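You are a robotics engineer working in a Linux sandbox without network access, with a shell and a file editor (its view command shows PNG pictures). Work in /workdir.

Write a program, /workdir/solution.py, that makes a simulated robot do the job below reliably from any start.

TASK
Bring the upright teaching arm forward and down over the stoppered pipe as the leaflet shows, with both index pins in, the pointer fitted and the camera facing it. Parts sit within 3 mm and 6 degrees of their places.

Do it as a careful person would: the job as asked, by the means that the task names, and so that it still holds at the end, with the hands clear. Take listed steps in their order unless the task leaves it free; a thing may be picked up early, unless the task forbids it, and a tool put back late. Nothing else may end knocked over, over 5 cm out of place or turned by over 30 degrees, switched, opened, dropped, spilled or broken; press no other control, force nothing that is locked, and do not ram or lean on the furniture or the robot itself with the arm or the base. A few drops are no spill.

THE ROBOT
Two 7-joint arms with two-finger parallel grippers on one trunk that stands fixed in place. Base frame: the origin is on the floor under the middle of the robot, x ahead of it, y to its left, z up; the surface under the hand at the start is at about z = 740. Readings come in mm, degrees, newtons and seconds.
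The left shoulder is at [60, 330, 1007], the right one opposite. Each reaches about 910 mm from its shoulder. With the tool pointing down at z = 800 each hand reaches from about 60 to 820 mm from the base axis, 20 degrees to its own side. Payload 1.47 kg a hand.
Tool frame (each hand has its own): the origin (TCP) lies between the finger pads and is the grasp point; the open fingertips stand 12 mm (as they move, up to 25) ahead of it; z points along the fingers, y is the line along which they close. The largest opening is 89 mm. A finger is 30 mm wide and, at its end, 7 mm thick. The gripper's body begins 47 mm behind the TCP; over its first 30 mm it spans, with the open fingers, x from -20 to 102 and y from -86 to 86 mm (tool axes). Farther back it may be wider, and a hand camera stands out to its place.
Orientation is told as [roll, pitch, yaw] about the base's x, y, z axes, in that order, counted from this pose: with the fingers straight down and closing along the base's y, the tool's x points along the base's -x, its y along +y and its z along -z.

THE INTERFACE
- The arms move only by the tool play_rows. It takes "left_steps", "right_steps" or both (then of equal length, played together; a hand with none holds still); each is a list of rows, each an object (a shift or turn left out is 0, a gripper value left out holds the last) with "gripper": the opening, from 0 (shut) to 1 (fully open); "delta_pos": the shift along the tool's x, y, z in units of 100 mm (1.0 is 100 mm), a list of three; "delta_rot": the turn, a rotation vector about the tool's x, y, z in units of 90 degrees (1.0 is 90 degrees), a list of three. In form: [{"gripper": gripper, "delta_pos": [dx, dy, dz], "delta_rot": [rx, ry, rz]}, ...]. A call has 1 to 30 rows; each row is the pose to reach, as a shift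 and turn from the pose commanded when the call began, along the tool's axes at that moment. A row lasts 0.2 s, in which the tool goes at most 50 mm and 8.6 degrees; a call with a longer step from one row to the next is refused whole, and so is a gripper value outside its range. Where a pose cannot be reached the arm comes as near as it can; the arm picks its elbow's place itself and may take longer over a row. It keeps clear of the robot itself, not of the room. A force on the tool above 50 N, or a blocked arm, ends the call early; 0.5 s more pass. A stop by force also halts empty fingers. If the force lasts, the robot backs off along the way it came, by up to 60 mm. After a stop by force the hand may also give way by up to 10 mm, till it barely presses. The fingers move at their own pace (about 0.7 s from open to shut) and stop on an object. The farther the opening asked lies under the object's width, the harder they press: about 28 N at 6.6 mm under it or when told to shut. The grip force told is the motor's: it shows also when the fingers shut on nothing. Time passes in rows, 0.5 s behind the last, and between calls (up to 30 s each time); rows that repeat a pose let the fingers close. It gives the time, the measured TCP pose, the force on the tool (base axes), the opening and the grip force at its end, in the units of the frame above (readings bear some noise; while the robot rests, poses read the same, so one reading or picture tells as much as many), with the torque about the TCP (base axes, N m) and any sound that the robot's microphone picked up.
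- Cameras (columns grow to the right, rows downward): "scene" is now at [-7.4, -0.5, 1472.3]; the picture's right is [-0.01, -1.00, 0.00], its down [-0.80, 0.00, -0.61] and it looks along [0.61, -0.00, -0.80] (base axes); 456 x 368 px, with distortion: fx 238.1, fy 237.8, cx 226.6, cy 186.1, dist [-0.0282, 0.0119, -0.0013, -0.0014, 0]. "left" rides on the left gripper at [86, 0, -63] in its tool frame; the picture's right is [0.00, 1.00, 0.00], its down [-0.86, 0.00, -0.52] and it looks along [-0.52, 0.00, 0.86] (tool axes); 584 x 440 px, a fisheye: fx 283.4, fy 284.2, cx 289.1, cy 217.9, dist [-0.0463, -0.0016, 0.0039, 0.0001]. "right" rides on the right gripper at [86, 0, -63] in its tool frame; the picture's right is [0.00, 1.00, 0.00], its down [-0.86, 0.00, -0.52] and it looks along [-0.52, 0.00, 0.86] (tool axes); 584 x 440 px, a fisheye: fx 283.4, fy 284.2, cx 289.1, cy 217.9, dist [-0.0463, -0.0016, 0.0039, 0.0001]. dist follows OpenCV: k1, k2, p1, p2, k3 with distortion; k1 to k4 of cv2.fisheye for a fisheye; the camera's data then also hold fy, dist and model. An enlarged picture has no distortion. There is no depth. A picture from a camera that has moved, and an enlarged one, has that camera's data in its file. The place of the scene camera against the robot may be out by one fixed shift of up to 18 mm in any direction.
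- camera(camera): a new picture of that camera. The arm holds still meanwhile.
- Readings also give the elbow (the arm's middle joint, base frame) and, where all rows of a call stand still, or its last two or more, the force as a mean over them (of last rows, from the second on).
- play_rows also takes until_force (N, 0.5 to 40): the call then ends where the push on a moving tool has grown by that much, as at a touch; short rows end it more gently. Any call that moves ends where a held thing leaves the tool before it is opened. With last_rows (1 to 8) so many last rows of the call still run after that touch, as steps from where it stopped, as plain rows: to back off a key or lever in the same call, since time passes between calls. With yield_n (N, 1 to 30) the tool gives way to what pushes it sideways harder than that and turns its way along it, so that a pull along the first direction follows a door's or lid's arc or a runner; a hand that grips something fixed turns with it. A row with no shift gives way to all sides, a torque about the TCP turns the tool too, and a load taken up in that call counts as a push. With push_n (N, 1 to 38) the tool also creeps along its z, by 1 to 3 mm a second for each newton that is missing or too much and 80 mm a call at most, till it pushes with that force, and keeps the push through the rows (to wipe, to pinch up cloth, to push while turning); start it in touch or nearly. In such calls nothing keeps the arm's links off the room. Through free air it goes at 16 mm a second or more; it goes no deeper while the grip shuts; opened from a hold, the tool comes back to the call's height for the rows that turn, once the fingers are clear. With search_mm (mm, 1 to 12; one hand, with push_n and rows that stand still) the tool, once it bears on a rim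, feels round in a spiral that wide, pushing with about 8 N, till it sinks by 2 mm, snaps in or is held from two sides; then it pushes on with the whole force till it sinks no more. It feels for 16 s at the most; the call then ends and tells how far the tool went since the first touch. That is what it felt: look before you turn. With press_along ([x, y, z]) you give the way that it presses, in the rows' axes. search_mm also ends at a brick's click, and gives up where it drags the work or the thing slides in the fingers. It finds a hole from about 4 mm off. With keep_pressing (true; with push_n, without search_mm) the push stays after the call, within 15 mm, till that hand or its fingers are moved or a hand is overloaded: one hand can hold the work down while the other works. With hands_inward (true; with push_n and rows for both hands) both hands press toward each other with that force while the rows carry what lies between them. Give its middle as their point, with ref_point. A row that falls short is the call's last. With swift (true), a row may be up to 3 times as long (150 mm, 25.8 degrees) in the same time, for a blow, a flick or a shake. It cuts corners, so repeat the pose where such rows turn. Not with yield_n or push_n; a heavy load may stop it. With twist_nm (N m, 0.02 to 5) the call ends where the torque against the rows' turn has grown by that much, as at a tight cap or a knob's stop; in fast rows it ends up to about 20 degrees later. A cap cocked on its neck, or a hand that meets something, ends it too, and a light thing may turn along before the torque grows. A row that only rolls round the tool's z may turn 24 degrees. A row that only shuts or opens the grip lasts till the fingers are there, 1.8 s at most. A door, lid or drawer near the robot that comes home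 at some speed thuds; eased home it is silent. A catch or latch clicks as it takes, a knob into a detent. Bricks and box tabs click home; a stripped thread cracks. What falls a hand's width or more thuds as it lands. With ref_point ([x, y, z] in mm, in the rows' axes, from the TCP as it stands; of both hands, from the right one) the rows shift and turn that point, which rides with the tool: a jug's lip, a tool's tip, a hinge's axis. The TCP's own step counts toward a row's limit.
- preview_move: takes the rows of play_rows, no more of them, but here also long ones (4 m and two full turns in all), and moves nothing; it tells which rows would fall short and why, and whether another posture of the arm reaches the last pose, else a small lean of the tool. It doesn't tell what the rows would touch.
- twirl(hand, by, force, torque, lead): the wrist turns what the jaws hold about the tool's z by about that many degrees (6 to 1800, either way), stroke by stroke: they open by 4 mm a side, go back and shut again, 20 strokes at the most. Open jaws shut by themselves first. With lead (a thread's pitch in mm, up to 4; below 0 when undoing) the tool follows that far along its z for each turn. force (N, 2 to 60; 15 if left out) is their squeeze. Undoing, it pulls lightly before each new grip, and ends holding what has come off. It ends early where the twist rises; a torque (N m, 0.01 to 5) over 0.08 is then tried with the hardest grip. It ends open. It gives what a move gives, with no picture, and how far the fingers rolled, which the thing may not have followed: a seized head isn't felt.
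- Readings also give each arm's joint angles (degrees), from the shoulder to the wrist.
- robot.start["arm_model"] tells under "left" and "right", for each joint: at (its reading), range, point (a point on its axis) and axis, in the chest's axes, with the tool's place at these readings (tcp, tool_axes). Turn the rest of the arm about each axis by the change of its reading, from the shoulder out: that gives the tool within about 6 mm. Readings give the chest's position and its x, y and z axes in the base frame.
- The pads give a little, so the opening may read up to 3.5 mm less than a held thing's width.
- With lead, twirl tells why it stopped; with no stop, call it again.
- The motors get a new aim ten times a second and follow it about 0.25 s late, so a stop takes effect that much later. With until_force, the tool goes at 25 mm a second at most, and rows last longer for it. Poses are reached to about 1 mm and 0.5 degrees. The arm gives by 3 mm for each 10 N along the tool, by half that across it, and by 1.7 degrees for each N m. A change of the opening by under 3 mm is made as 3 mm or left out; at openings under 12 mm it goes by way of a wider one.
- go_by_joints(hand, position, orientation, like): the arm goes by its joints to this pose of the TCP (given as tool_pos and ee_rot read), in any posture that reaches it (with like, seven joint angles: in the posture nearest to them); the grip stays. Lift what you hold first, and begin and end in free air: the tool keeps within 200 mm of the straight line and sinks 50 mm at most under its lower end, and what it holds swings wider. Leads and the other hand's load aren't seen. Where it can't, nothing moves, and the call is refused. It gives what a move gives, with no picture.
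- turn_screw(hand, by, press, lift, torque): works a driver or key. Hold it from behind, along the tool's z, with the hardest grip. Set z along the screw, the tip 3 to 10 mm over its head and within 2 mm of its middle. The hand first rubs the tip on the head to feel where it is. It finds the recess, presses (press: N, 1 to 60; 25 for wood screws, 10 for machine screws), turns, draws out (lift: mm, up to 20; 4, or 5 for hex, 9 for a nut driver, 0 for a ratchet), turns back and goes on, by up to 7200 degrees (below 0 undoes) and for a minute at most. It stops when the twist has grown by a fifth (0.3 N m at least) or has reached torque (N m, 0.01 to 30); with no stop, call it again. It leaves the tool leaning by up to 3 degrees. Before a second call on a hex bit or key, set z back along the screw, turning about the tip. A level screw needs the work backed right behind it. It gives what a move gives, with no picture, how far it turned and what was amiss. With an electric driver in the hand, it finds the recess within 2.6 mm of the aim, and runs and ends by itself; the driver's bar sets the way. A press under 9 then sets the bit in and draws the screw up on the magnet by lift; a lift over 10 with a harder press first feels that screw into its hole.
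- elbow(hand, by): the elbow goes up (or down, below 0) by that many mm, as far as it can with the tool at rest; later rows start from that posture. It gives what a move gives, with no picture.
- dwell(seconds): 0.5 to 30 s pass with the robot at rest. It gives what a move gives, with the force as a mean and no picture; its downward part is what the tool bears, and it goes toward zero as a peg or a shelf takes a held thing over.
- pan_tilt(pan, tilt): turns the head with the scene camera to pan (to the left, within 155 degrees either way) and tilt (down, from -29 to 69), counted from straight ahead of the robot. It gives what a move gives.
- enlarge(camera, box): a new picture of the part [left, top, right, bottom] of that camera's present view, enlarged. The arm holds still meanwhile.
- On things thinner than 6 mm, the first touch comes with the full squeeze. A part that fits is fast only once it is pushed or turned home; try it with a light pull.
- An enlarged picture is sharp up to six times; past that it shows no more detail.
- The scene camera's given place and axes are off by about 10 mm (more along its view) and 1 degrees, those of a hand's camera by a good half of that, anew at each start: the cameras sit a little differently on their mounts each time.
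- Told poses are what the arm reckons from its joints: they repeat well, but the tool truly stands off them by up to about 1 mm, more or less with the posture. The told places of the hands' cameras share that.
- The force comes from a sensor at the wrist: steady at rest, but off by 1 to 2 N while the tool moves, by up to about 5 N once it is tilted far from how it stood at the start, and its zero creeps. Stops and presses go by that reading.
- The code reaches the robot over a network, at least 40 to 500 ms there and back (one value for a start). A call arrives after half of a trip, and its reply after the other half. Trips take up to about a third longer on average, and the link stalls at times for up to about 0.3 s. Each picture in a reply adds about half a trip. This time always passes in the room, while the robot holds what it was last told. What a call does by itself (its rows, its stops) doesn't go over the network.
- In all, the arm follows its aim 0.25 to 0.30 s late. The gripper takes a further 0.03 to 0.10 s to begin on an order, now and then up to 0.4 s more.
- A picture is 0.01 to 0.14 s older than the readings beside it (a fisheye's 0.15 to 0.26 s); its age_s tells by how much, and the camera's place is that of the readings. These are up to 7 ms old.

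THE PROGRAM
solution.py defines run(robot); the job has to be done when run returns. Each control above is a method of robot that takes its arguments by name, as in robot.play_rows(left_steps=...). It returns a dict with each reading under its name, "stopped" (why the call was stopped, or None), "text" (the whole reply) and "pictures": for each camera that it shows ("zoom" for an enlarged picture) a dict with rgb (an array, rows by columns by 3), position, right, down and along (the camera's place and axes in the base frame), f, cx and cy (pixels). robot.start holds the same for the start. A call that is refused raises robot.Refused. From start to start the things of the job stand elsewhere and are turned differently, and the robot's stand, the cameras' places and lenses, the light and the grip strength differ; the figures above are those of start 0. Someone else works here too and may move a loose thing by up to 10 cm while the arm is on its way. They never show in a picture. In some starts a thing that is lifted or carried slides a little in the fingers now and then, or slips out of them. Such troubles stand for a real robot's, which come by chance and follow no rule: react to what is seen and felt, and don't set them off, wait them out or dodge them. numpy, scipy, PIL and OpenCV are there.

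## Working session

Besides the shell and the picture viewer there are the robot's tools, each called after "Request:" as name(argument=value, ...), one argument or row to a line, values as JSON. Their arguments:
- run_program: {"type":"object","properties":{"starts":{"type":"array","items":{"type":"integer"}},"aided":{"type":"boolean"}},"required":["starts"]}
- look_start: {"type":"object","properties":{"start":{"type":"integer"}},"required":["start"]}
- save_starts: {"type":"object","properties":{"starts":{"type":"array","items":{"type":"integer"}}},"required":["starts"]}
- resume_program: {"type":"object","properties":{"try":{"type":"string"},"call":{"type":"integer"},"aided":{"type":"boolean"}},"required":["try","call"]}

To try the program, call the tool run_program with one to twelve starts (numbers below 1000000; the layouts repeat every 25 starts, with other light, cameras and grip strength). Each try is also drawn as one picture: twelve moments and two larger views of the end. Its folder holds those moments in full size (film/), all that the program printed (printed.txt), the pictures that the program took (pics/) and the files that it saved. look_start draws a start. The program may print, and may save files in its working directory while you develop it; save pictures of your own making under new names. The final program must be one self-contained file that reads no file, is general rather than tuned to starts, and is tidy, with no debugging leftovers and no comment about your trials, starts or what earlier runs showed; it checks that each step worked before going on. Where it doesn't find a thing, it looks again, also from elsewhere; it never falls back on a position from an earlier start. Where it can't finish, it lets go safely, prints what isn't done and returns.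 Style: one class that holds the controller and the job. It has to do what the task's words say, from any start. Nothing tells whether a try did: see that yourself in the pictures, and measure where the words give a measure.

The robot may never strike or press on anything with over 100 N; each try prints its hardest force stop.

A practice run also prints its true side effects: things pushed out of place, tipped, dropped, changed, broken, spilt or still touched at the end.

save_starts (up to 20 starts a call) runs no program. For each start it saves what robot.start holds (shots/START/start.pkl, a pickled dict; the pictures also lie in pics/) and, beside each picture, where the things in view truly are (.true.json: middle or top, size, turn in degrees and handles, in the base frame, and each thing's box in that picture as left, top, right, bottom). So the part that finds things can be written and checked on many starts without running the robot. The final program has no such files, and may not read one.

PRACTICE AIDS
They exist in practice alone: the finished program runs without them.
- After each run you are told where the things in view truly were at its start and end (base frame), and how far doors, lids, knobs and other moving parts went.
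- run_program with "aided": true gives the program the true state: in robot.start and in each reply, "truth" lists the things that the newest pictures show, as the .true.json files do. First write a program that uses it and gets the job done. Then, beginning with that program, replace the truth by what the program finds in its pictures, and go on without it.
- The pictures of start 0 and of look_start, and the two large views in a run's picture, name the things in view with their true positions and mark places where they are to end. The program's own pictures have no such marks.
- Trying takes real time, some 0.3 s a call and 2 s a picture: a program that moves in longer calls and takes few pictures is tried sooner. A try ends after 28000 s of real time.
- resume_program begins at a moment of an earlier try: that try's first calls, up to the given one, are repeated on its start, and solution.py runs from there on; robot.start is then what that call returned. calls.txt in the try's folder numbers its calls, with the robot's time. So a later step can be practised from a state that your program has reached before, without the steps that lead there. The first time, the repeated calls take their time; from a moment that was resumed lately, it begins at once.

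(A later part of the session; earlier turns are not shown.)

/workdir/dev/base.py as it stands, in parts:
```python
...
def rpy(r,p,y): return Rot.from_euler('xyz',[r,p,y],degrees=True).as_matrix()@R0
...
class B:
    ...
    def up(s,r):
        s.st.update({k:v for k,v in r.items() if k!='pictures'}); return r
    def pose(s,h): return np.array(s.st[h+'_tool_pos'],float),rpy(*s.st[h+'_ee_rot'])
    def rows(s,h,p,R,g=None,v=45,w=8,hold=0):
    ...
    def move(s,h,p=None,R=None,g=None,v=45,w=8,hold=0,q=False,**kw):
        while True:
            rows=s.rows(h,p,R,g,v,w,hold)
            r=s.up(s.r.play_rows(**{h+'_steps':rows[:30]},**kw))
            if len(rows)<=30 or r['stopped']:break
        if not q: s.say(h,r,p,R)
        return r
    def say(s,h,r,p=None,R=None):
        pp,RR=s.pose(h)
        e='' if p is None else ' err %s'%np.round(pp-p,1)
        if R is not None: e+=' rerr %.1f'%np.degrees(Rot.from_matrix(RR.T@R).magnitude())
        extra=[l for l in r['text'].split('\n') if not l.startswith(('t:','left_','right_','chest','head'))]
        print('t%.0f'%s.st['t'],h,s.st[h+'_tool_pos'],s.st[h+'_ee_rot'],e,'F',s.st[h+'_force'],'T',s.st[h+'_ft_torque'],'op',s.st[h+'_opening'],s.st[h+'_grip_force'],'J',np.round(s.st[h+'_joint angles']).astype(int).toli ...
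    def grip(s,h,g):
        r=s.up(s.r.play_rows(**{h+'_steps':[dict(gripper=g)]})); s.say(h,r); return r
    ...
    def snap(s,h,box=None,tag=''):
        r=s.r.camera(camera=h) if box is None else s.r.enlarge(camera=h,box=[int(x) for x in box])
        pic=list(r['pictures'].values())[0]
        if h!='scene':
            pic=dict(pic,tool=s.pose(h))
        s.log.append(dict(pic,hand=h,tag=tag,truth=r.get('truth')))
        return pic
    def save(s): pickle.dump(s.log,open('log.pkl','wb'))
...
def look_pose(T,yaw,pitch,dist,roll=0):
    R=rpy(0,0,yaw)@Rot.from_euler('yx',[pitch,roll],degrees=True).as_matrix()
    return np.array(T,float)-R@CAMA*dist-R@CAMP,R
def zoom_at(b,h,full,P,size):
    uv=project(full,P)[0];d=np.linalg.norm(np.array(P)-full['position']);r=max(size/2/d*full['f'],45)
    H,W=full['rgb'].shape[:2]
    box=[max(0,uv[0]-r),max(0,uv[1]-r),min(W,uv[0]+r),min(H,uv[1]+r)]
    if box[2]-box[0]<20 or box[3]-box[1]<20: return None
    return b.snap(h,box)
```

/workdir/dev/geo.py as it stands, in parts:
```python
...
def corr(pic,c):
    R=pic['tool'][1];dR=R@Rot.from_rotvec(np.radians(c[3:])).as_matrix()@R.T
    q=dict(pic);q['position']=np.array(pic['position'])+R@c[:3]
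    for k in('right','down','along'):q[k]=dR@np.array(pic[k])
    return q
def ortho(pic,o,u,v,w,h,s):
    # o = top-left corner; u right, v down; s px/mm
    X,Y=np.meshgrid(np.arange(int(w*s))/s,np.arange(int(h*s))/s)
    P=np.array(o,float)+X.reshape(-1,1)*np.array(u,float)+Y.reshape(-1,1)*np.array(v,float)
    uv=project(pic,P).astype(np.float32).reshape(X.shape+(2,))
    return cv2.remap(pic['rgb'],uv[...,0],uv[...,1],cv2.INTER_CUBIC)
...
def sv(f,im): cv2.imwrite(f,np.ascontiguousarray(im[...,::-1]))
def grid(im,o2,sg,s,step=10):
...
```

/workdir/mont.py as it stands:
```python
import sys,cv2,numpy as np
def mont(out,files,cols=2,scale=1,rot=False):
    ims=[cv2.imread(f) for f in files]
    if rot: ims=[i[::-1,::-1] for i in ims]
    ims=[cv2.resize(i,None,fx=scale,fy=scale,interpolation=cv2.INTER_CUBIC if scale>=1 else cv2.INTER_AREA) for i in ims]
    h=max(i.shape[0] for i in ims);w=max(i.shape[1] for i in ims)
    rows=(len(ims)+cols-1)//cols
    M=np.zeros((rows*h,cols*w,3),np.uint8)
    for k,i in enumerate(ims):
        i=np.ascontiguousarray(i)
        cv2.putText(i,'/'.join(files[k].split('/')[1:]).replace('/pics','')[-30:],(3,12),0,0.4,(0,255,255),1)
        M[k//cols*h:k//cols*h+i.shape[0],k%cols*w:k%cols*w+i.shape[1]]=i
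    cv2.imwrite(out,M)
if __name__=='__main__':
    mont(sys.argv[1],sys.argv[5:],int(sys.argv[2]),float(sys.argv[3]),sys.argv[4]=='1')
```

View /workdir/m.png

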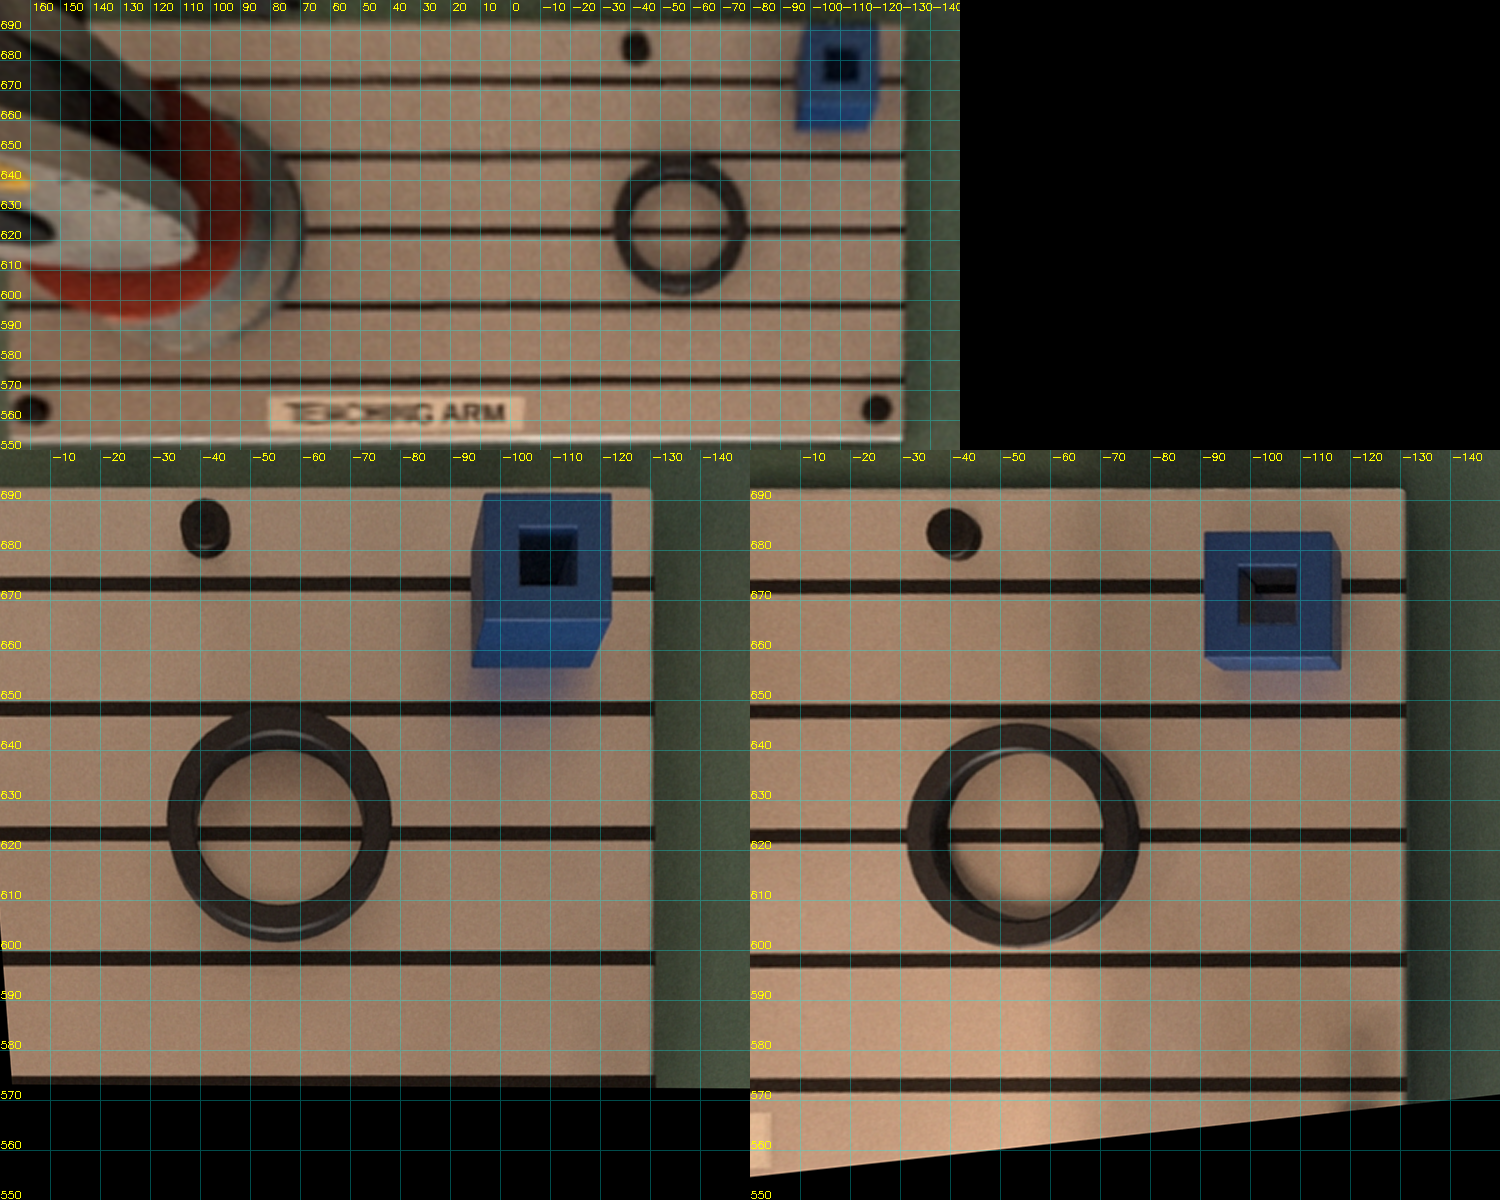

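```bash
cd /workdir; cat > dev/e3.py <<'E'
def run(robot):
    b=B(robot)
    h='right'
    r=robot.preview_move(right_steps=b.rows(h,[450,-100,900],rpy(0,0,-20))); print({k:v for k,v in r.items() if k!='truth'})
    for T,yaw,pitch,d,s in[((504,-114,748),0,25,190,80),((504,-114,748),-90,-20,190,80),((401,-145,752),-20,25,190,100),((401,-145,752),-110,-10,190,100),((401,-145,752),-200,-10,190,100),((670,-260,790),-200,10,230,150),((670,-260,790),-270,-25,220,150)]:
        p,R=look_pose(T,yaw,pitch,d)
        b.move(h,p,R,hold=2)
        f=b.snap(h)
        zoom_at(b,h,f,T,s)
    b.move(h,[450,-250,950],rpy(0,0,-180))
    b.move(h,[420,-250,900],rpy(0,0,-90))
    h='left'
    for T,yaw,pitch,d,s in[((535,235,758),0,-20,190,70),((535,235,758),0,25,190,70)]:
        p,R=look_pose(T,yaw,pitch,d)
        b.move(h,p,R,hold=2)
        f=b.snap(h)
        zoom_at(b,h,f,T,s)
    b.move(h,[380,150,800],rpy(0,0,0))
    for g in(1,.75,.5,.3,.15,0):
        b.move(h,[380,150,775],rpy(0,0,0),g=g,hold=4,q=True)
        b.move(h,[380,150,745],rpy(0,0,0),v=1.5,until_force=3)
        b.move(h,[380,150,775],rpy(0,0,0),q=True)
    b.move(h,[400,80,880],rpy(0,0,0))
    b.move('right',[400,-250,900],rpy(0,0,-180))
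    p,R=look_pose((400,80,880),-270,-35,330);b.move('right',p,R,hold=2)
    for yaw in(0,90):
      b.move(h,[400,80,880],rpy(0,0,yaw),hold=2)
      for g in(0,.3,1):
        b.grip(h,g); f=b.snap('right'); zoom_at(b,'right',f,(400,80,920),260)
        b.log[-1]['other']=b.pose(h)
    b.save()
E
cat dev/base.py dev/e3.py > solution.py
```

```text
(no output)
```

Request:
run_program(
  starts=[0],
  aided=true,
)

```text
start 0: the program ran to its end; ended at 86 s after 72 calls; force stops 0; side effects: none; picture: runs/005_start0/film.png
truly, at the start (base frame, mm): index pin middle [465.0, 4.0, 748.0], turned -79.0 degrees; index pin middle [504.0, -114.0, 748.0], turned -91.0 degrees; practice pipe middle [535.0, 235.0, 758.0], turned 150.0 degrees; pipe stopper middle [761.0, 150.0, 748.0], turned -145.0 degrees; mast camera middle [401.0, -145.0, 752.0], turned -157.0 degrees; teach pointer middle [659.0, -262.0, 797.0], turned -83.0 degrees; teaching wrist middle [627.0, 110.0, 1039.0], turned to -0.0 degrees (shut -10.0, open 95.0); teaching forearm middle [657.0, 110.0, 973.0], turned to -0.0 degrees (shut -10.0, open 95.0); teaching upper arm middle [628.0, 110.0, 896.0], turned to -0.0 degrees (shut -10.0, open 55.0)
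truly, at the end (base frame, mm): index pin middle [465.0, 4.0, 748.0], turned -79.0 degrees; index pin middle [504.0, -114.0, 748.0], turned -91.0 degrees; practice pipe middle [535.0, 235.0, 758.0], turned 150.0 degrees; pipe stopper middle [761.0, 150.0, 748.0], turned -145.0 degrees; mast camera middle [401.0, -145.0, 752.0], turned -157.0 degrees; teaching upper arm middle [628.0, 110.0, 896.0], turned to -0.0 degrees (shut -10.0, open 55.0); teaching forearm middle [657.0, 110.0, 973.0], turned to -0.0 degrees (shut -10.0, open 95.0); teaching wrist middle [627.0, 110.0, 1039.0], turned to -0.0 degrees (shut -10.0, open 95.0); tool holder middle [692.0, -258.0, 754.0], turned -83.0 degrees
truly, parts that move: teaching wrist turns from -10 (shut) to 95 (open) degrees: -0 at the start, -0 to -0 on the way, -0 at the end; teaching forearm turns from -10 (shut) to 95 (open) degrees: -0 at the start, -0 to -0 on the way, -0 at the end; teaching upper arm turns from -10 (shut) to 55 (open) degrees: -0 at the start, -0 to -0 on the way, -0 at the end
9 (left hand): the force on the tool changed by as much as was asked; the commanded pose now lies on the row's line, as far along as the tool got
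t67 left [399.5, 80.1, 880.4] [0.1, 0.0, -0.3]  err [-0.5  0.1  0.4] rerr 0.3 F [-0.1, 0.4, -1.0] T [-0.07, -0.01, -0.02] op 0.0 23.4 J [32, -2, 4, 135, 0, 47, -144]  left joints allow a turn about the tool's z of: [30.0, -320.0]
t70 right [399.8, -249.5, 899.9] [-0.2, 0.0, 180.0]  err [-0.2  0.5 -0.1] rerr 0.2 F [0.4, -0.1, -0.2] T [0.03, 0.05, 0.0] op 88.9 0.0 J [58, -25, -43, 146, -21, 54, 30]  right joints allow a turn about the tool's z of: [160.0, -240.0]
t73 right [400.1, -115.2, 1010.7] [-0.2, -34.8, 90.0]  err [ 0.1  0.1 -0.3] rerr 0.3 F [0.1, -0.1, -0.3] T [0.05, 0.02, 0.04] op 88.9 0.2 J [53, -28, -32, 141, 22, 51, 100]  right joints allow a turn about the tool's z of: [80.0, -340.0]
t75 left [399.8, 79.8, 879.6] [0.0, 0.0, -0.3]  err [-0.2 -0.2 -0.4] rerr 0.3 F [-0.1, 0.3, -0.1] T [-0.04, -0.01, -0.01] op 0.0 22.7 J [32, -2, 4, 135, 0, 47, -144]  left joints allow a turn about the tool's z of: [30.0, -320.0]
t75 left [399.9, 79.8, 879.7] [0.0, 0.0, -0.3]  F [-0.1, 0.3, -0.3] T [-0.05, -0.01, -0.01] op 0.0 22.6 J [32, -2, 4, 135, 0, 47, -144]  left joints allow a turn about the tool's z of: [30.0, -320.0]
t77 left [399.9, 79.8, 879.7] [0.0, 0.0, 0.2]  F [0.1, 0.3, -0.1] T [-0.04, 0.01, 0.0] op 26.8 0.1 J [32, -2, 4, 135, 0, 47, -144]  left joints allow a turn about the tool's z of: [30.0, -320.0]
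t78 left [399.9, 79.8, 879.7] [0.0, 0.0, 0.2]  F [-0.1, 0.1, -0.1] T [-0.02, -0.01, -0.01] op 88.9 0.0 J [32, -2, 4, 135, 0, 47, -144]  left joints allow a turn about the tool's z of: [30.0, -320.0]
t82 left [400.1, 79.6, 880.1] [0.1, -0.1, 89.9]  err [ 0.1 -0.4  0.1] rerr 0.2 F [-0.1, 0.5, -0.1] T [-0.09, -0.02, -0.01] op 88.9 0.1 J [29, -2, 7, 135, 0, 48, -54]  left joints allow a turn about the tool's z of: [120.0, -230.0]
t83 left [400.1, 79.5, 880.1] [0.1, -0.1, 89.8]  F [-0.1, 0.5, -0.1] T [-0.08, -0.02, -0.01] op 0.0 22.8 J [29, -2, 7, 135, 0, 48, -54]  left joints allow a turn about the tool's z of: [120.0, -230.0]
t84 left [400.1, 79.6, 880.1] [0.1, -0.1, 89.8]  F [0.0, 0.5, -0.1] T [-0.08, 0.01, 0.0] op 26.8 0.1 J [29, -2, 7, 135, 0, 48, -54]  left joints allow a turn about the tool's z of: [120.0, -230.0]
t86 left [400.0, 79.5, 880.1] [0.1, -0.1, 89.8]  F [0.1, 0.5, -0.1] T [-0.09, 0.01, 0.0] op 88.9 0.0 J [29, -2, 7, 135, 0, 48, -54]  left joints allow a turn about the tool's z of: [120.0, -230.0]
```

```bash
cd /workdir; sed -i 's/if not l.startswith((.t:.,.left_.,.right_.,.chest.,.head.))\]/if not l.startswith(("t:","left_","right_","chest","head")) and "joints allow" not in l]/' dev/base.py; sed 's/ *[a-z]* joints allow.*//' runs/005_start0/printed.txt | cut -c1-230 | head -22; P=runs/005_start0/pics; python3 mont.py m2.png 3 0.9 1 $(ls $P/*zoom.png | head -9)
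```

```text
{'stopped': None, 'text': 'every row is in reach', 'every row is in reach': '', 'pictures': {}}
t3 right [535.0, -113.6, 843.1] [0.3, 24.8, 0.3]  err [ 0.2  0.4 -0.4] rerr 0.4 F [0.3, -0.2, 0.1] T [0.02, 0.03, 0.0] op 88.9 0.0 J [41, 40, -27, 85, 24, 85, -172]
t6 right [504.1, -68.4, 838.1] [0.0, -20.2, -90.0]  err [ 0.1 -0.1  0.8] rerr 0.2 F [0.2, 0.0, 0.1] T [0.01, 0.02, -0.03] op 88.9 0.0 J [81, 39, -53, 103, 15, 64, -66]
t10 right [430.2, -155.2, 847.0] [-0.1, 25.3, -20.3]  err [ 0.2  0.4 -0.5] rerr 0.4 F [0.5, -0.3, 0.1] T [0.03, 0.05, 0.02] op 88.9 0.1 J [55, 17, -40, 120, 26, 71, -159]
t13 right [410.4, -117.8, 848.1] [0.4, -10.0, -109.7]  err [-0.7 -0.5  0.2] rerr 0.5 F [0.6, -0.4, -0.1] T [0.06, 0.09, -0.03] op 88.9 0.0 J [77, 6, -43, 132, -3, 52, -35]
t17 right [428.3, -154.8, 847.8] [0.1, -10.3, 159.7]  err [-0.4  0.3 -0.1] rerr 0.4 F [0.4, 0.1, -0.1] T [-0.01, 0.06, 0.01] op 88.9 0.0 J [79, 8, -58, 132, 16, 53, 31]
t19 right [679.7, -263.7, 927.4] [-0.3, 10.0, 159.9]  err [ 0.9 -0.5 -0.1] rerr 0.3 F [0.3, -0.1, -0.4] T [0.02, 0.03, -0.01] op 88.9 0.1 J [48, 35, -52, 92, 28, 57, 10]
t22 right [669.7, -338.0, 892.1] [0.1, -24.6, 90.1]  err [-0.3  0.2  0.4] rerr 0.4 F [0.5, -0.2, 0.0] T [0.04, 0.08, 0.06] op 88.9 0.0 J [24, 44, -49, 81, 56, 83, 56]
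t26 right [449.8, -250.5, 950.9] [-0.2, 0.2, 179.9]  err [-0.2 -0.5  0.9] rerr 0.3 F [0.5, -0.7, 0.0] T [0.08, 0.05, 0.0] op 88.9 0.0 J [64, -20, -48, 133, -17, 61, 25]
t29 right [420.1, -249.1, 898.9] [-0.2, -0.2, -89.8]  err [ 0.1  0.9 -1.1] rerr 0.3 F [0.3, 0.4, -0.1] T [-0.04, 0.05, 0.0] op 88.9 0.0 J [79, -31, -63, 142, -32, 58, -52]
t31 left [489.6, 234.5, 847.8] [0.1, -19.9, -0.1]  err [ 0.3 -0.5  0.5] rerr 0.2 F [-0.1, 0.5, -0.6] T [-0.06, -0.04, -0.02] op 88.9 0.0 J [59, -4, -48, 149, -26, 15, -145]
t33 left [565.6, 235.4, 853.5] [-0.3, 24.9, -0.1]  err [-0.2  0.4  0. ] rerr 0.3 F [-0.2, 0.2, 0.2] T [-0.04, -0.06, 0.02] op 88.9 0.2 J [15, 36, -9, 85, 8, 85, -176]
t35 left [379.3, 150.4, 800.2] [0.1, -0.3, 0.3]  err [-0.7  0.4  0.2] rerr 0.4 F [0.0, 0.2, 0.3] T [-0.04, 0.04, 0.0] op 88.9 0.0 J [30, -1, -1, 150, 0, 31, -150]
t41 left [380.5, 149.7, 752.5] [0.0, 0.3, -0.3]  err [ 0.5 -0.3  7.5] rerr 0.4 F [-0.1, 0.4, 0.7] T [-0.05, 0.01, 0.0] op 88.9 0.1 J [30, 8, 0, 150, 0, 22, -151] stopped in row 17 (left hand): the force on the tool changed by as m
t46 left [380.5, 149.3, 759.8] [0.0, 0.2, 0.2]  err [ 0.5 -0.7 14.8] rerr 0.3 F [0.1, 0.3, 0.0] T [-0.05, 0.0, 0.01] op 66.9 0.0 J [30, 7, 0, 150, 0, 23, -151] stopped in row 13 (left hand): the force on the tool changed by as muc
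t51 left [380.3, 149.5, 763.8] [0.0, -0.1, 0.2]  err [ 0.3 -0.5 18.8] rerr 0.2 F [0.1, 0.2, 0.4] T [-0.04, -0.01, 0.0] op 44.9 0.1 J [30, 6, 0, 150, 0, 24, -150] stopped in row 9 (left hand): the force on the tool changed by as mu
t56 left [380.5, 151.1, 765.4] [0.0, 0.0, 0.2]  err [ 0.5  1.1 20.4] rerr 0.2 F [-0.2, 0.4, -0.1] T [-0.06, -0.03, 0.0] op 26.8 0.0 J [29, 6, 0, 150, 0, 24, -150] stopped in row 8 (left hand): the force on the tool changed by as m
t60 left [379.5, 150.0, 765.5] [0.0, 0.0, 0.2]  err [-0.5  0.  20.5] rerr 0.2 F [0.1, 0.3, 0.1] T [-0.06, -0.02, 0.0] op 12.8 0.1 J [29, 6, 0, 150, 0, 24, -150] stopped in row 9 (left hand): the force on the tool changed by as muc
t65 left [380.3, 149.9, 764.5] [0.0, 0.0, 0.2]  err [ 0.3 -0.1 19.5] rerr 0.2 F [0.0, 0.2, 0.3] T [-0.04, 0.0, -0.01] op 0.0 22.6 J [29, 6, 0, 150, 0, 24, -150] stopped in row 9 (left hand): the force on the tool changed by as muc
t67 left [399.5, 80.1, 880.4] [0.1, 0.0, -0.3]  err [-0.5  0.1  0.4] rerr 0.3 F [-0.1, 0.4, -1.0] T [-0.07, -0.01, -0.02] op 0.0 23.4 J [32, -2, 4, 135, 0, 47, -144]
t70 right [399.8, -249.5, 899.9] [-0.2, 0.0, 180.0]  err [-0.2  0.5 -0.1] rerr 0.2 F [0.4, -0.1, -0.2] T [0.03, 0.05, 0.0] op 88.9 0.0 J [58, -25, -43, 146, -21, 54, 30]
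t73 right [400.1, -115.2, 1010.7] [-0.2, -34.8, 90.0]  err [ 0.1  0.1 -0.3] rerr 0.3 F [0.1, -0.1, -0.3] T [0.05, 0.02, 0.04] op 88.9 0.2 J [53, -28, -32, 141, 22, 51, 100]
```

View /workdir/m2.png

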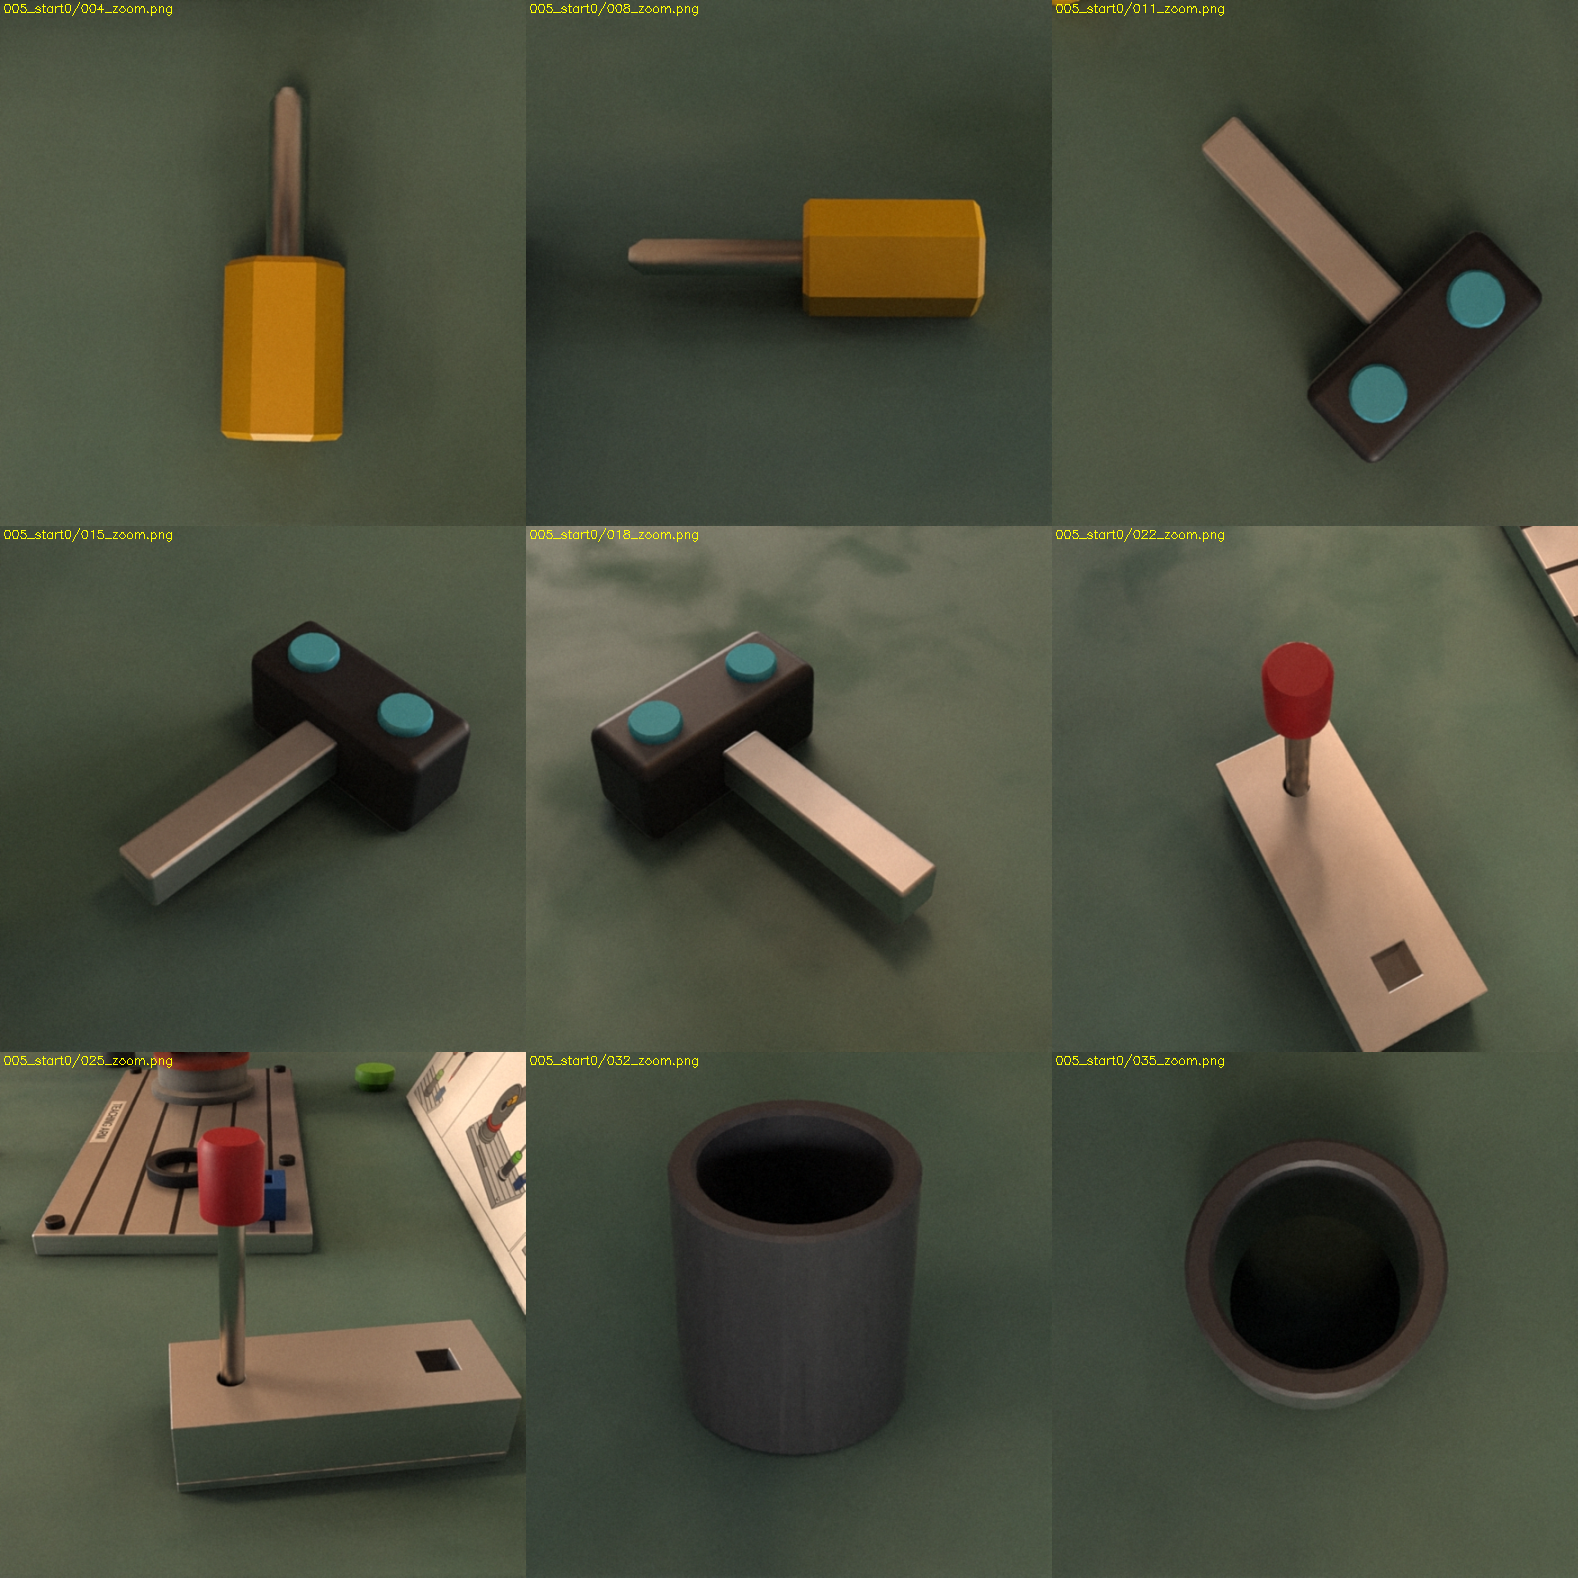

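```bash
cd /workdir; cat > dev/o3.py <<'E'
exec(open('/workdir/dev/geo.py').read())
L=pickle.load(open('runs/005_start0/log.pkl','rb'));he=pickle.load(open('dev/he0.pkl','rb'))
L=[corr(p,he[p['hand']]) for p in L if 'other' in p]
ims=[]
for p in (L[0],L[1],L[3],L[4]):
    t=p['other'][0]
    ims.append(grid(ortho(p,t+[-115,0,170],(1,0,0),(0,0,-1),230,200,3.2),(-115,170),(1,-1),3.2))
sv('m.png',np.vstack([np.hstack(ims[:2]),np.hstack(ims[2:])]))
E
python3 dev/o3.py
```

```text
(no output)
```

View /workdir/m.png

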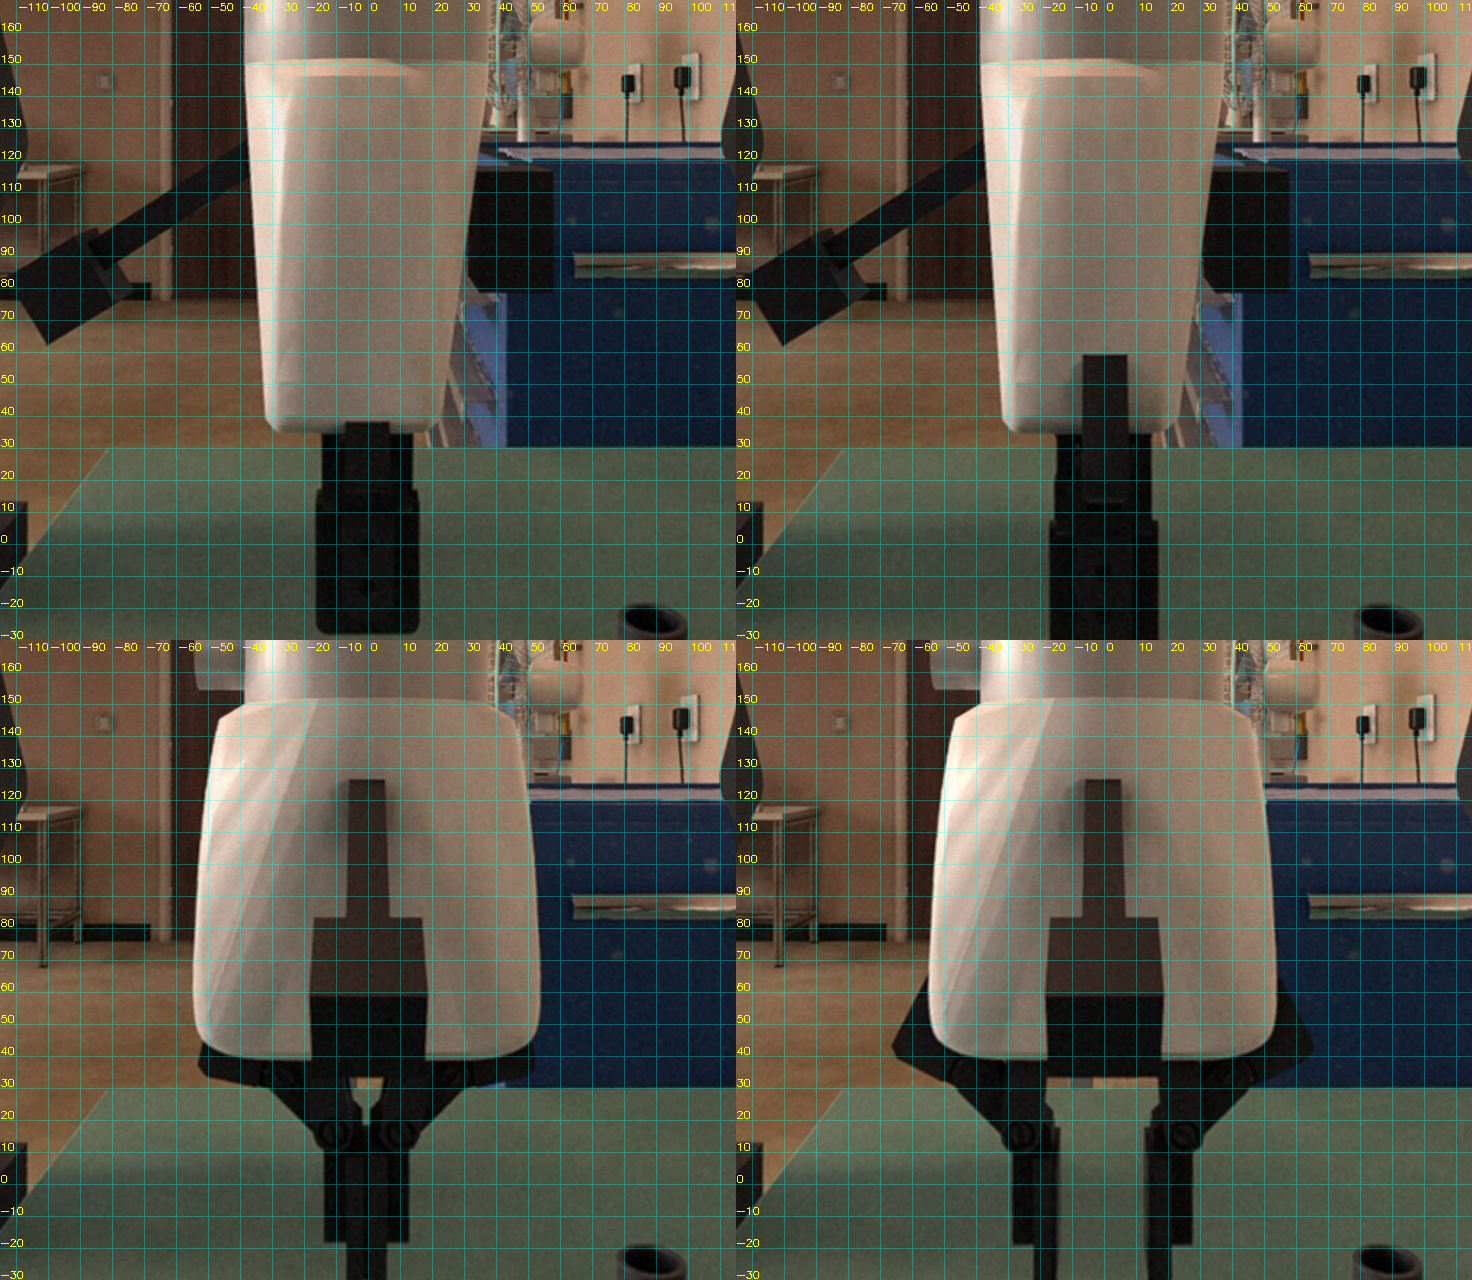

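```bash
cd /workdir; cat >> dev/base.py <<'E'
def Rx(a): return Rot.from_euler('x',a,degrees=True).as_matrix()
def angs(b):
    b.st['truth']=b.r.enlarge(camera='scene',box=[150,60,330,220]).get('truth')
    return {t['name'][9:]:t['now'] for t in b.st['truth'] if 'now' in t}
def arc(b,h,piv,deg,step=2.5,hold=0,**kw):
    p0,R=b.pose(h);n=int(np.ceil(abs(deg)/step));rows=[]
    for k in range(1,n+1):
        Q=Rx(deg*k/n);p=piv+Q@(p0-piv)
        rows.append(dict(delta_pos=list(R.T@(p-p0)/100),delta_rot=list(R.T@np.array([deg*k/n,0,0])/90)))
    r=b.up(b.r.play_rows(**{h+'_steps':rows+[rows[-1]]*hold},**kw));b.say(h,r);return r
E
cat > dev/e4.py <<'E'
def run(robot):
    b=B(robot)
    h='right';Y=110
    b.move('left',[330,400,1050],rpy(0,0,0))
    b.move(h,[420,-150,1000],rpy(0,0,-90))
    b.move(h,[420,-100,980],rpy(0,0,-180))
    H=rpy(0,90,180)
    b.move(h,[530,Y,877],H,hold=2)
    b.move(h,[606,Y,879],H,v=20,hold=2,g=.75)
    b.snap(h)
    b.grip(h,0)
    piv=np.array([623,Y,822.])
    for d in(2,3,15,15,5):
        arc(b,h,piv,d,hold=2);print(angs(b))
    b.grip(h,.75);print(angs(b))
    p,R=b.pose(h);b.move(h,p-[70,0,0]);b.snap(h)
    el=piv+Rx(40)@[0,0,110]
    g=el+Rx(40)@[0,0,64];g[0]=636
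    b.move(h,g-[100,0,0],Rx(40)@H,g=.65,hold=2)
    b.move(h,g,Rx(40)@H,v=20,hold=2);b.snap(h)
    b.grip(h,0)
    for d in(2,3,30,30,5):
        arc(b,h,el,d,hold=2);print(angs(b))
    b.grip(h,.65);print(angs(b))
    p,R=b.pose(h);b.move(h,p-[100,0,0]);b.snap(h)
    wr=el+Rx(110)@[0,0,100]
    g=wr+Rx(110)@[0,0,20];g[0]=607
    b.move(h,g-[70,0,0],Rx(20)@H,g=.55,hold=2)
    b.move(h,g-[70,0,0],Rx(-70)@H,g=.55,hold=2)
    b.move(h,g,Rx(-70)@H,v=20,hold=2);b.snap(h)
    b.grip(h,0)
    for d in(2,3,30,30,5):
        arc(b,h,wr,d,hold=2);print(angs(b))
    b.grip(h,.55);print(angs(b))
    p,R=b.pose(h);b.move(h,p-[100,0,0]);b.snap(h)
    b.save()
E
cat dev/base.py dev/e4.py > solution.py
```

```text
(no output)
```

Request:
run_program(
  starts=[0],
  aided=true,
)

```text
start 0: the program ran to its end; ended at 64 s after 58 calls; force stops 0; side effects: none; picture: runs/006_start0/film.png
truly, at the start (base frame, mm): index pin middle [465.0, 4.0, 748.0], turned -79.0 degrees; index pin middle [504.0, -114.0, 748.0], turned -91.0 degrees; practice pipe middle [535.0, 235.0, 758.0], turned 150.0 degrees; pipe stopper middle [761.0, 150.0, 748.0], turned -145.0 degrees; mast camera middle [401.0, -145.0, 752.0], turned -157.0 degrees; teach pointer middle [659.0, -262.0, 797.0], turned -83.0 degrees; teaching wrist middle [627.0, 110.0, 1039.0], turned to -0.0 degrees (shut -10.0, open 95.0); teaching forearm middle [657.0, 110.0, 973.0], turned to -0.0 degrees (shut -10.0, open 95.0); teaching upper arm middle [628.0, 110.0, 896.0], turned to -0.0 degrees (shut -10.0, open 55.0)
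truly, at the end (base frame, mm): index pin middle [465.0, 4.0, 748.0], turned -79.0 degrees; index pin middle [504.0, -114.0, 748.0], turned -91.0 degrees; practice pipe middle [535.0, 235.0, 758.0], turned 150.0 degrees; pipe stopper middle [761.0, 150.0, 748.0], turned -145.0 degrees; mast camera middle [401.0, -145.0, 752.0], turned -157.0 degrees; teach pointer middle [659.0, -262.0, 797.0], turned -83.0 degrees; teaching wrist middle [627.0, -61.0, 943.0], turned to 0.2 degrees (shut -10.0, open 95.0); teaching upper arm middle [628.0, 61.0, 879.0], turned to 40.5 degrees (shut -10.0, open 55.0); teaching forearm middle [657.0, 0.0, 920.0], turned to 28.7 degrees (shut -10.0, open 95.0); tool holder middle [692.0, -258.0, 754.0], turned -83.0 degrees; arm leaflet middle [877.0, -100.0, 873.0], turned -90.0 degrees
truly, parts that move: teaching wrist turns from -10 (shut) to 95 (open) degrees: -0 at the start, -0 to 0.2 on the way, 0.2 at the end; teaching forearm turns from -10 (shut) to 95 (open) degrees: -0 at the start, -0 to 28.7 on the way, 28.7 at the end; teaching upper arm turns from -10 (shut) to 55 (open) degrees: -0 at the start, -0 to 40.5 on the way, 40.5 at the end
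 can: row 2 (row 2: joint 5, 7 at its end (1 is at the shoulder); short by 6.0 mm and 3.0 degrees)
{'forearm': 28.7, 'wrist': 0.2, 'upper arm': 40.5}
t40 right [636.6, -21.6, 928.8] [-88.5, 20.0, 90.1]  F [0.2, -0.4, -0.3] T [0.03, 0.0, 0.03] op 57.6 0.1 J [-30, 81, 78, 125, -176, 94, 175]  
{'forearm': 28.7, 'wrist': 0.2, 'upper arm': 40.5}
t41 right [536.2, -19.5, 933.0] [-87.4, 18.9, 90.3]  err [-0.4  2.1  4.2] F [0.7, -0.7, -0.2] T [0.03, 0.02, 0.06] op 57.6 0.1 J [-30, 82, 80, 142, -175, 111, 175]  
t44 right [536.5, -73.4, 864.7] [-90.1, 70.2, 89.9]  err [-0.5  0.1 -0.5] rerr 0.2 F [0.2, -0.4, -0.3] T [0.02, 0.01, 0.02] op 48.4 0.0 J [-26, 61, 64, 145, -168, 108, 151]  
t47 right [537.7, -72.9, 865.4] [90.3, 20.0, -90.1]  err [0.7 0.6 0.2] rerr 0.3 F [0.3, -0.4, -0.1] T [0.02, 0.04, 0.02] op 48.4 0.0 J [-6, 38, 50, 143, -148, 98, 81]  
t49 right [606.7, -73.3, 864.6] [89.7, 20.0, -90.2]  err [-0.3  0.2 -0.6] rerr 0.3 F [0.0, -0.5, -0.1] T [0.02, 0.03, 0.04] op 48.4 0.1 J [-8, 41, 45, 132, -154, 89, 78]  
t50 right [606.6, -73.2, 864.7] [89.7, 20.0, -90.2]  F [0.2, -0.6, -0.3] T [0.02, 0.01, 0.06] op 0.0 22.3 J [-8, 41, 45, 132, -154, 89, 78]  
t51 right [606.6, -73.2, 864.6] [89.7, 22.2, -90.2]  F [0.1, -0.3, -0.2] T [0.03, 0.03, 0.01] op 0.0 22.6 J [-8, 42, 46, 132, -154, 89, 80]  
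{'wrist': 0.2, 'forearm': 28.7, 'upper arm': 40.5}
t53 right [606.7, -72.7, 863.5] [89.8, 25.1, -90.2]  F [0.1, -0.6, -0.2] T [0.02, 0.03, 0.06] op 0.0 22.5 J [-8, 42, 46, 132, -155, 89, 83]  
{'wrist': 0.2, 'forearm': 28.7, 'upper arm': 40.5}
t56 right [606.8, -66.8, 855.2] [89.6, 55.2, -90.1]  F [0.2, -0.6, -0.5] T [0.03, -0.02, 0.05] op 0.0 22.6 J [-13, 49, 51, 132, -160, 93, 108]  
{'wrist': 0.2, 'forearm': 28.7, 'upper arm': 40.5}
t60 right [606.7, -56.3, 851.1] [89.1, 84.8, -90.6]  F [0.5, -0.6, 0.0] T [0.03, 0.05, 0.05] op 0.0 22.7 J [-14, 53, 52, 130, -162, 94, 135]  
{'wrist': 0.2, 'forearm': 28.7, 'upper arm': 40.5}
t61 right [606.3, -54.6, 851.0] [-42.1, 90.0, 138.3]  F [0.4, -0.7, 0.0] T [0.03, 0.05, 0.08] op 0.0 23.2 J [-15, 54, 53, 130, -162, 95, 139]  
{'wrist': 0.2, 'forearm': 28.7, 'upper arm': 40.5}
t62 right [606.3, -54.5, 851.0] [-39.7, 90.0, 140.7]  F [0.3, -0.7, -0.2] T [0.03, 0.02, 0.07] op 48.4 0.0 J [-15, 54, 53, 130, -162, 95, 139]  
{'wrist': 0.2, 'forearm': 28.7, 'upper arm': 40.5}
t64 right [506.5, -54.9, 852.1] [-4.8, 90.0, 175.7]  err [ 0.2 -0.4  1.1] F [0.5, -1.0, -0.1] T [0.03, 0.04, 0.1] op 48.4 0.1 J [-13, 53, 59, 145, -156, 110, 141]
```

```bash
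cd /workdir; head -26 runs/006_start0/printed.txt | cut -c1-220
```

```text
t2 left [328.9, 400.4, 1050.0] [-0.2, 0.0, -0.1]  err [-1.1  0.4  0. ] rerr 0.2 F [-0.1, 0.1, 0.2] T [-0.01, -0.02, 0.0] op 88.9 0.0 J [49, -58, -38, 135, -32, 96, -157]  
t5 right [420.1, -149.5, 1000.3] [0.1, -0.2, -90.2]  err [0.1 0.5 0.3] rerr 0.3 F [0.5, -0.5, -0.1] T [0.08, 0.06, 0.0] op 88.9 0.2 J [41, -14, -13, 126, -4, 68, -60]  
t8 right [419.9, -100.0, 979.6] [-0.1, -0.1, -179.8]  err [-0.1  0.  -0.4] rerr 0.2 F [0.4, 0.0, -0.1] T [0.01, 0.05, 0.01] op 88.9 0.1 J [34, -8, -2, 124, 0, 64, 32]  
t11 right [530.1, 110.3, 878.2] [-30.9, 89.9, 149.3]  err [0.1 0.3 1.2] rerr 0.2 F [0.4, -0.8, 0.0] T [0.02, 0.06, 0.08] op 88.9 0.2 J [52, 39, 10, 112, -119, 80, 151]  
t13 right [605.5, 109.6, 878.7] [4.3, 90.0, -175.8]  err [-0.5 -0.4 -0.3] rerr 0.1 F [0.3, -0.5, -0.1] T [0.02, 0.05, 0.04] op 66.9 0.1 J [48, 44, 7, 101, -124, 73, 149]  
t15 right [605.4, 109.8, 878.8] [-21.0, 90.0, 159.1]  F [0.9, -0.6, -0.3] T [0.28, 0.04, 0.5] op 39.6 27.8 J [48, 44, 7, 101, -124, 73, 149]  
t16 right [605.6, 108.4, 878.8] [-85.8, 88.3, 94.3]  F [1.9, 0.2, -0.4] T [-0.11, -0.02, 0.74] op 39.6 27.3 J [48, 44, 7, 102, -124, 73, 151]  
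{'upper arm': 1.5, 'forearm': 0.0, 'wrist': 0.0}
t17 right [605.5, 105.8, 878.6] [-88.3, 85.4, 91.7]  F [0.7, 1.7, 0.0] T [-0.35, 0.09, -0.23] op 39.6 27.7 J [47, 44, 7, 102, -124, 73, 154]  
{'upper arm': 4.2, 'forearm': 0.0, 'wrist': 0.0}
t20 right [605.6, 91.1, 875.6] [-90.1, 70.2, 89.9]  F [0.9, 2.1, -0.2] T [0.27, -0.08, 0.44] op 39.6 28.2 J [45, 43, 9, 105, -126, 74, 170]  
{'upper arm': 19.4, 'forearm': 0.0, 'wrist': 0.0}
t22 right [605.7, 77.4, 869.0] [-90.5, 54.9, 89.5]  F [0.3, 3.0, 1.3] T [-0.17, 0.39, -0.57] op 39.6 27.8 J [17, 51, 40, 109, -143, 90, 175]  
{'upper arm': 34.6, 'forearm': 0.1, 'wrist': 0.0}
t23 right [605.8, 73.6, 865.9] [-90.5, 49.9, 89.6]  F [0.0, 0.0, 0.7] T [0.15, -0.43, 0.55] op 39.6 27.9 J [9, 57, 49, 111, -150, 94, 175]  
{'upper arm': 39.6, 'forearm': 0.1, 'wrist': 0.0}
t24 right [605.8, 73.5, 865.8] [-90.5, 49.8, 89.6]  F [0.5, -0.4, -0.1] T [0.02, 0.04, 0.01] op 66.4 0.0 J [9, 57, 49, 111, -150, 94, 176]  
{'upper arm': 39.8, 'forearm': 0.1, 'wrist': 0.1}
t26 right [535.5, 72.9, 865.8] [-90.4, 49.8, 89.7]  err [-0.3 -0.6  0. ] F [0.1, -0.5, -0.1] T [0.02, 0.04, 0.03] op 66.4 0.1 J [7, 58, 55, 121, -148, 106, 176]  
t27 right [535.8, -1.3, 956.2] [-90.0, 50.2, 89.9]  err [-0.2  0.5  0.9] rerr 0.2 F [0.2, -0.4, 0.1] T [0.02, 0.07, 0.02] op 57.2 0.1 J [-16, 41, 72, 137, -142, 97, 174]  
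t30 right [636.2, -2.3, 954.6] [-90.0, 50.2, 89.9]  err [ 0.2 -0.5 -0.7] rerr 0.2 F [0.1, -0.5, 0.3] T [0.02, 0.09, 0.04] op 57.2 0.0 J [-14, 46, 62, 121, -151, 85, 170]  
t31 right [636.1, -2.3, 954.6] [-90.2, 50.1, 89.8]  F [-0.5, -1.6, 1.8] T [-0.05, 0.11, -0.07] op 31.9 28.0 J [-14, 46, 62, 121, -151, 85, 170]  
t32 right [636.1, -4.1, 953.2] [-90.0, 48.1, 90.0]  F [0.2, -2.9, 1.7] T [0.06, -0.43, 0.4] op 31.9 28.0 J [-15, 48, 64, 122, -152, 86, 171]  
{'forearm': 1.9, 'wrist': 0.1, 'upper arm': 40.3}
t34 right [636.2, -6.6, 950.6] [-90.1, 45.2, 89.8]  F [0.1, -2.5, 2.0] T [0.22, -0.25, 0.2] op 31.9 28.0 J [-16, 48, 64, 122, -153, 86, 174]  
{'forearm': 4.7, 'wrist': 0.1, 'upper arm': 40.4}
```

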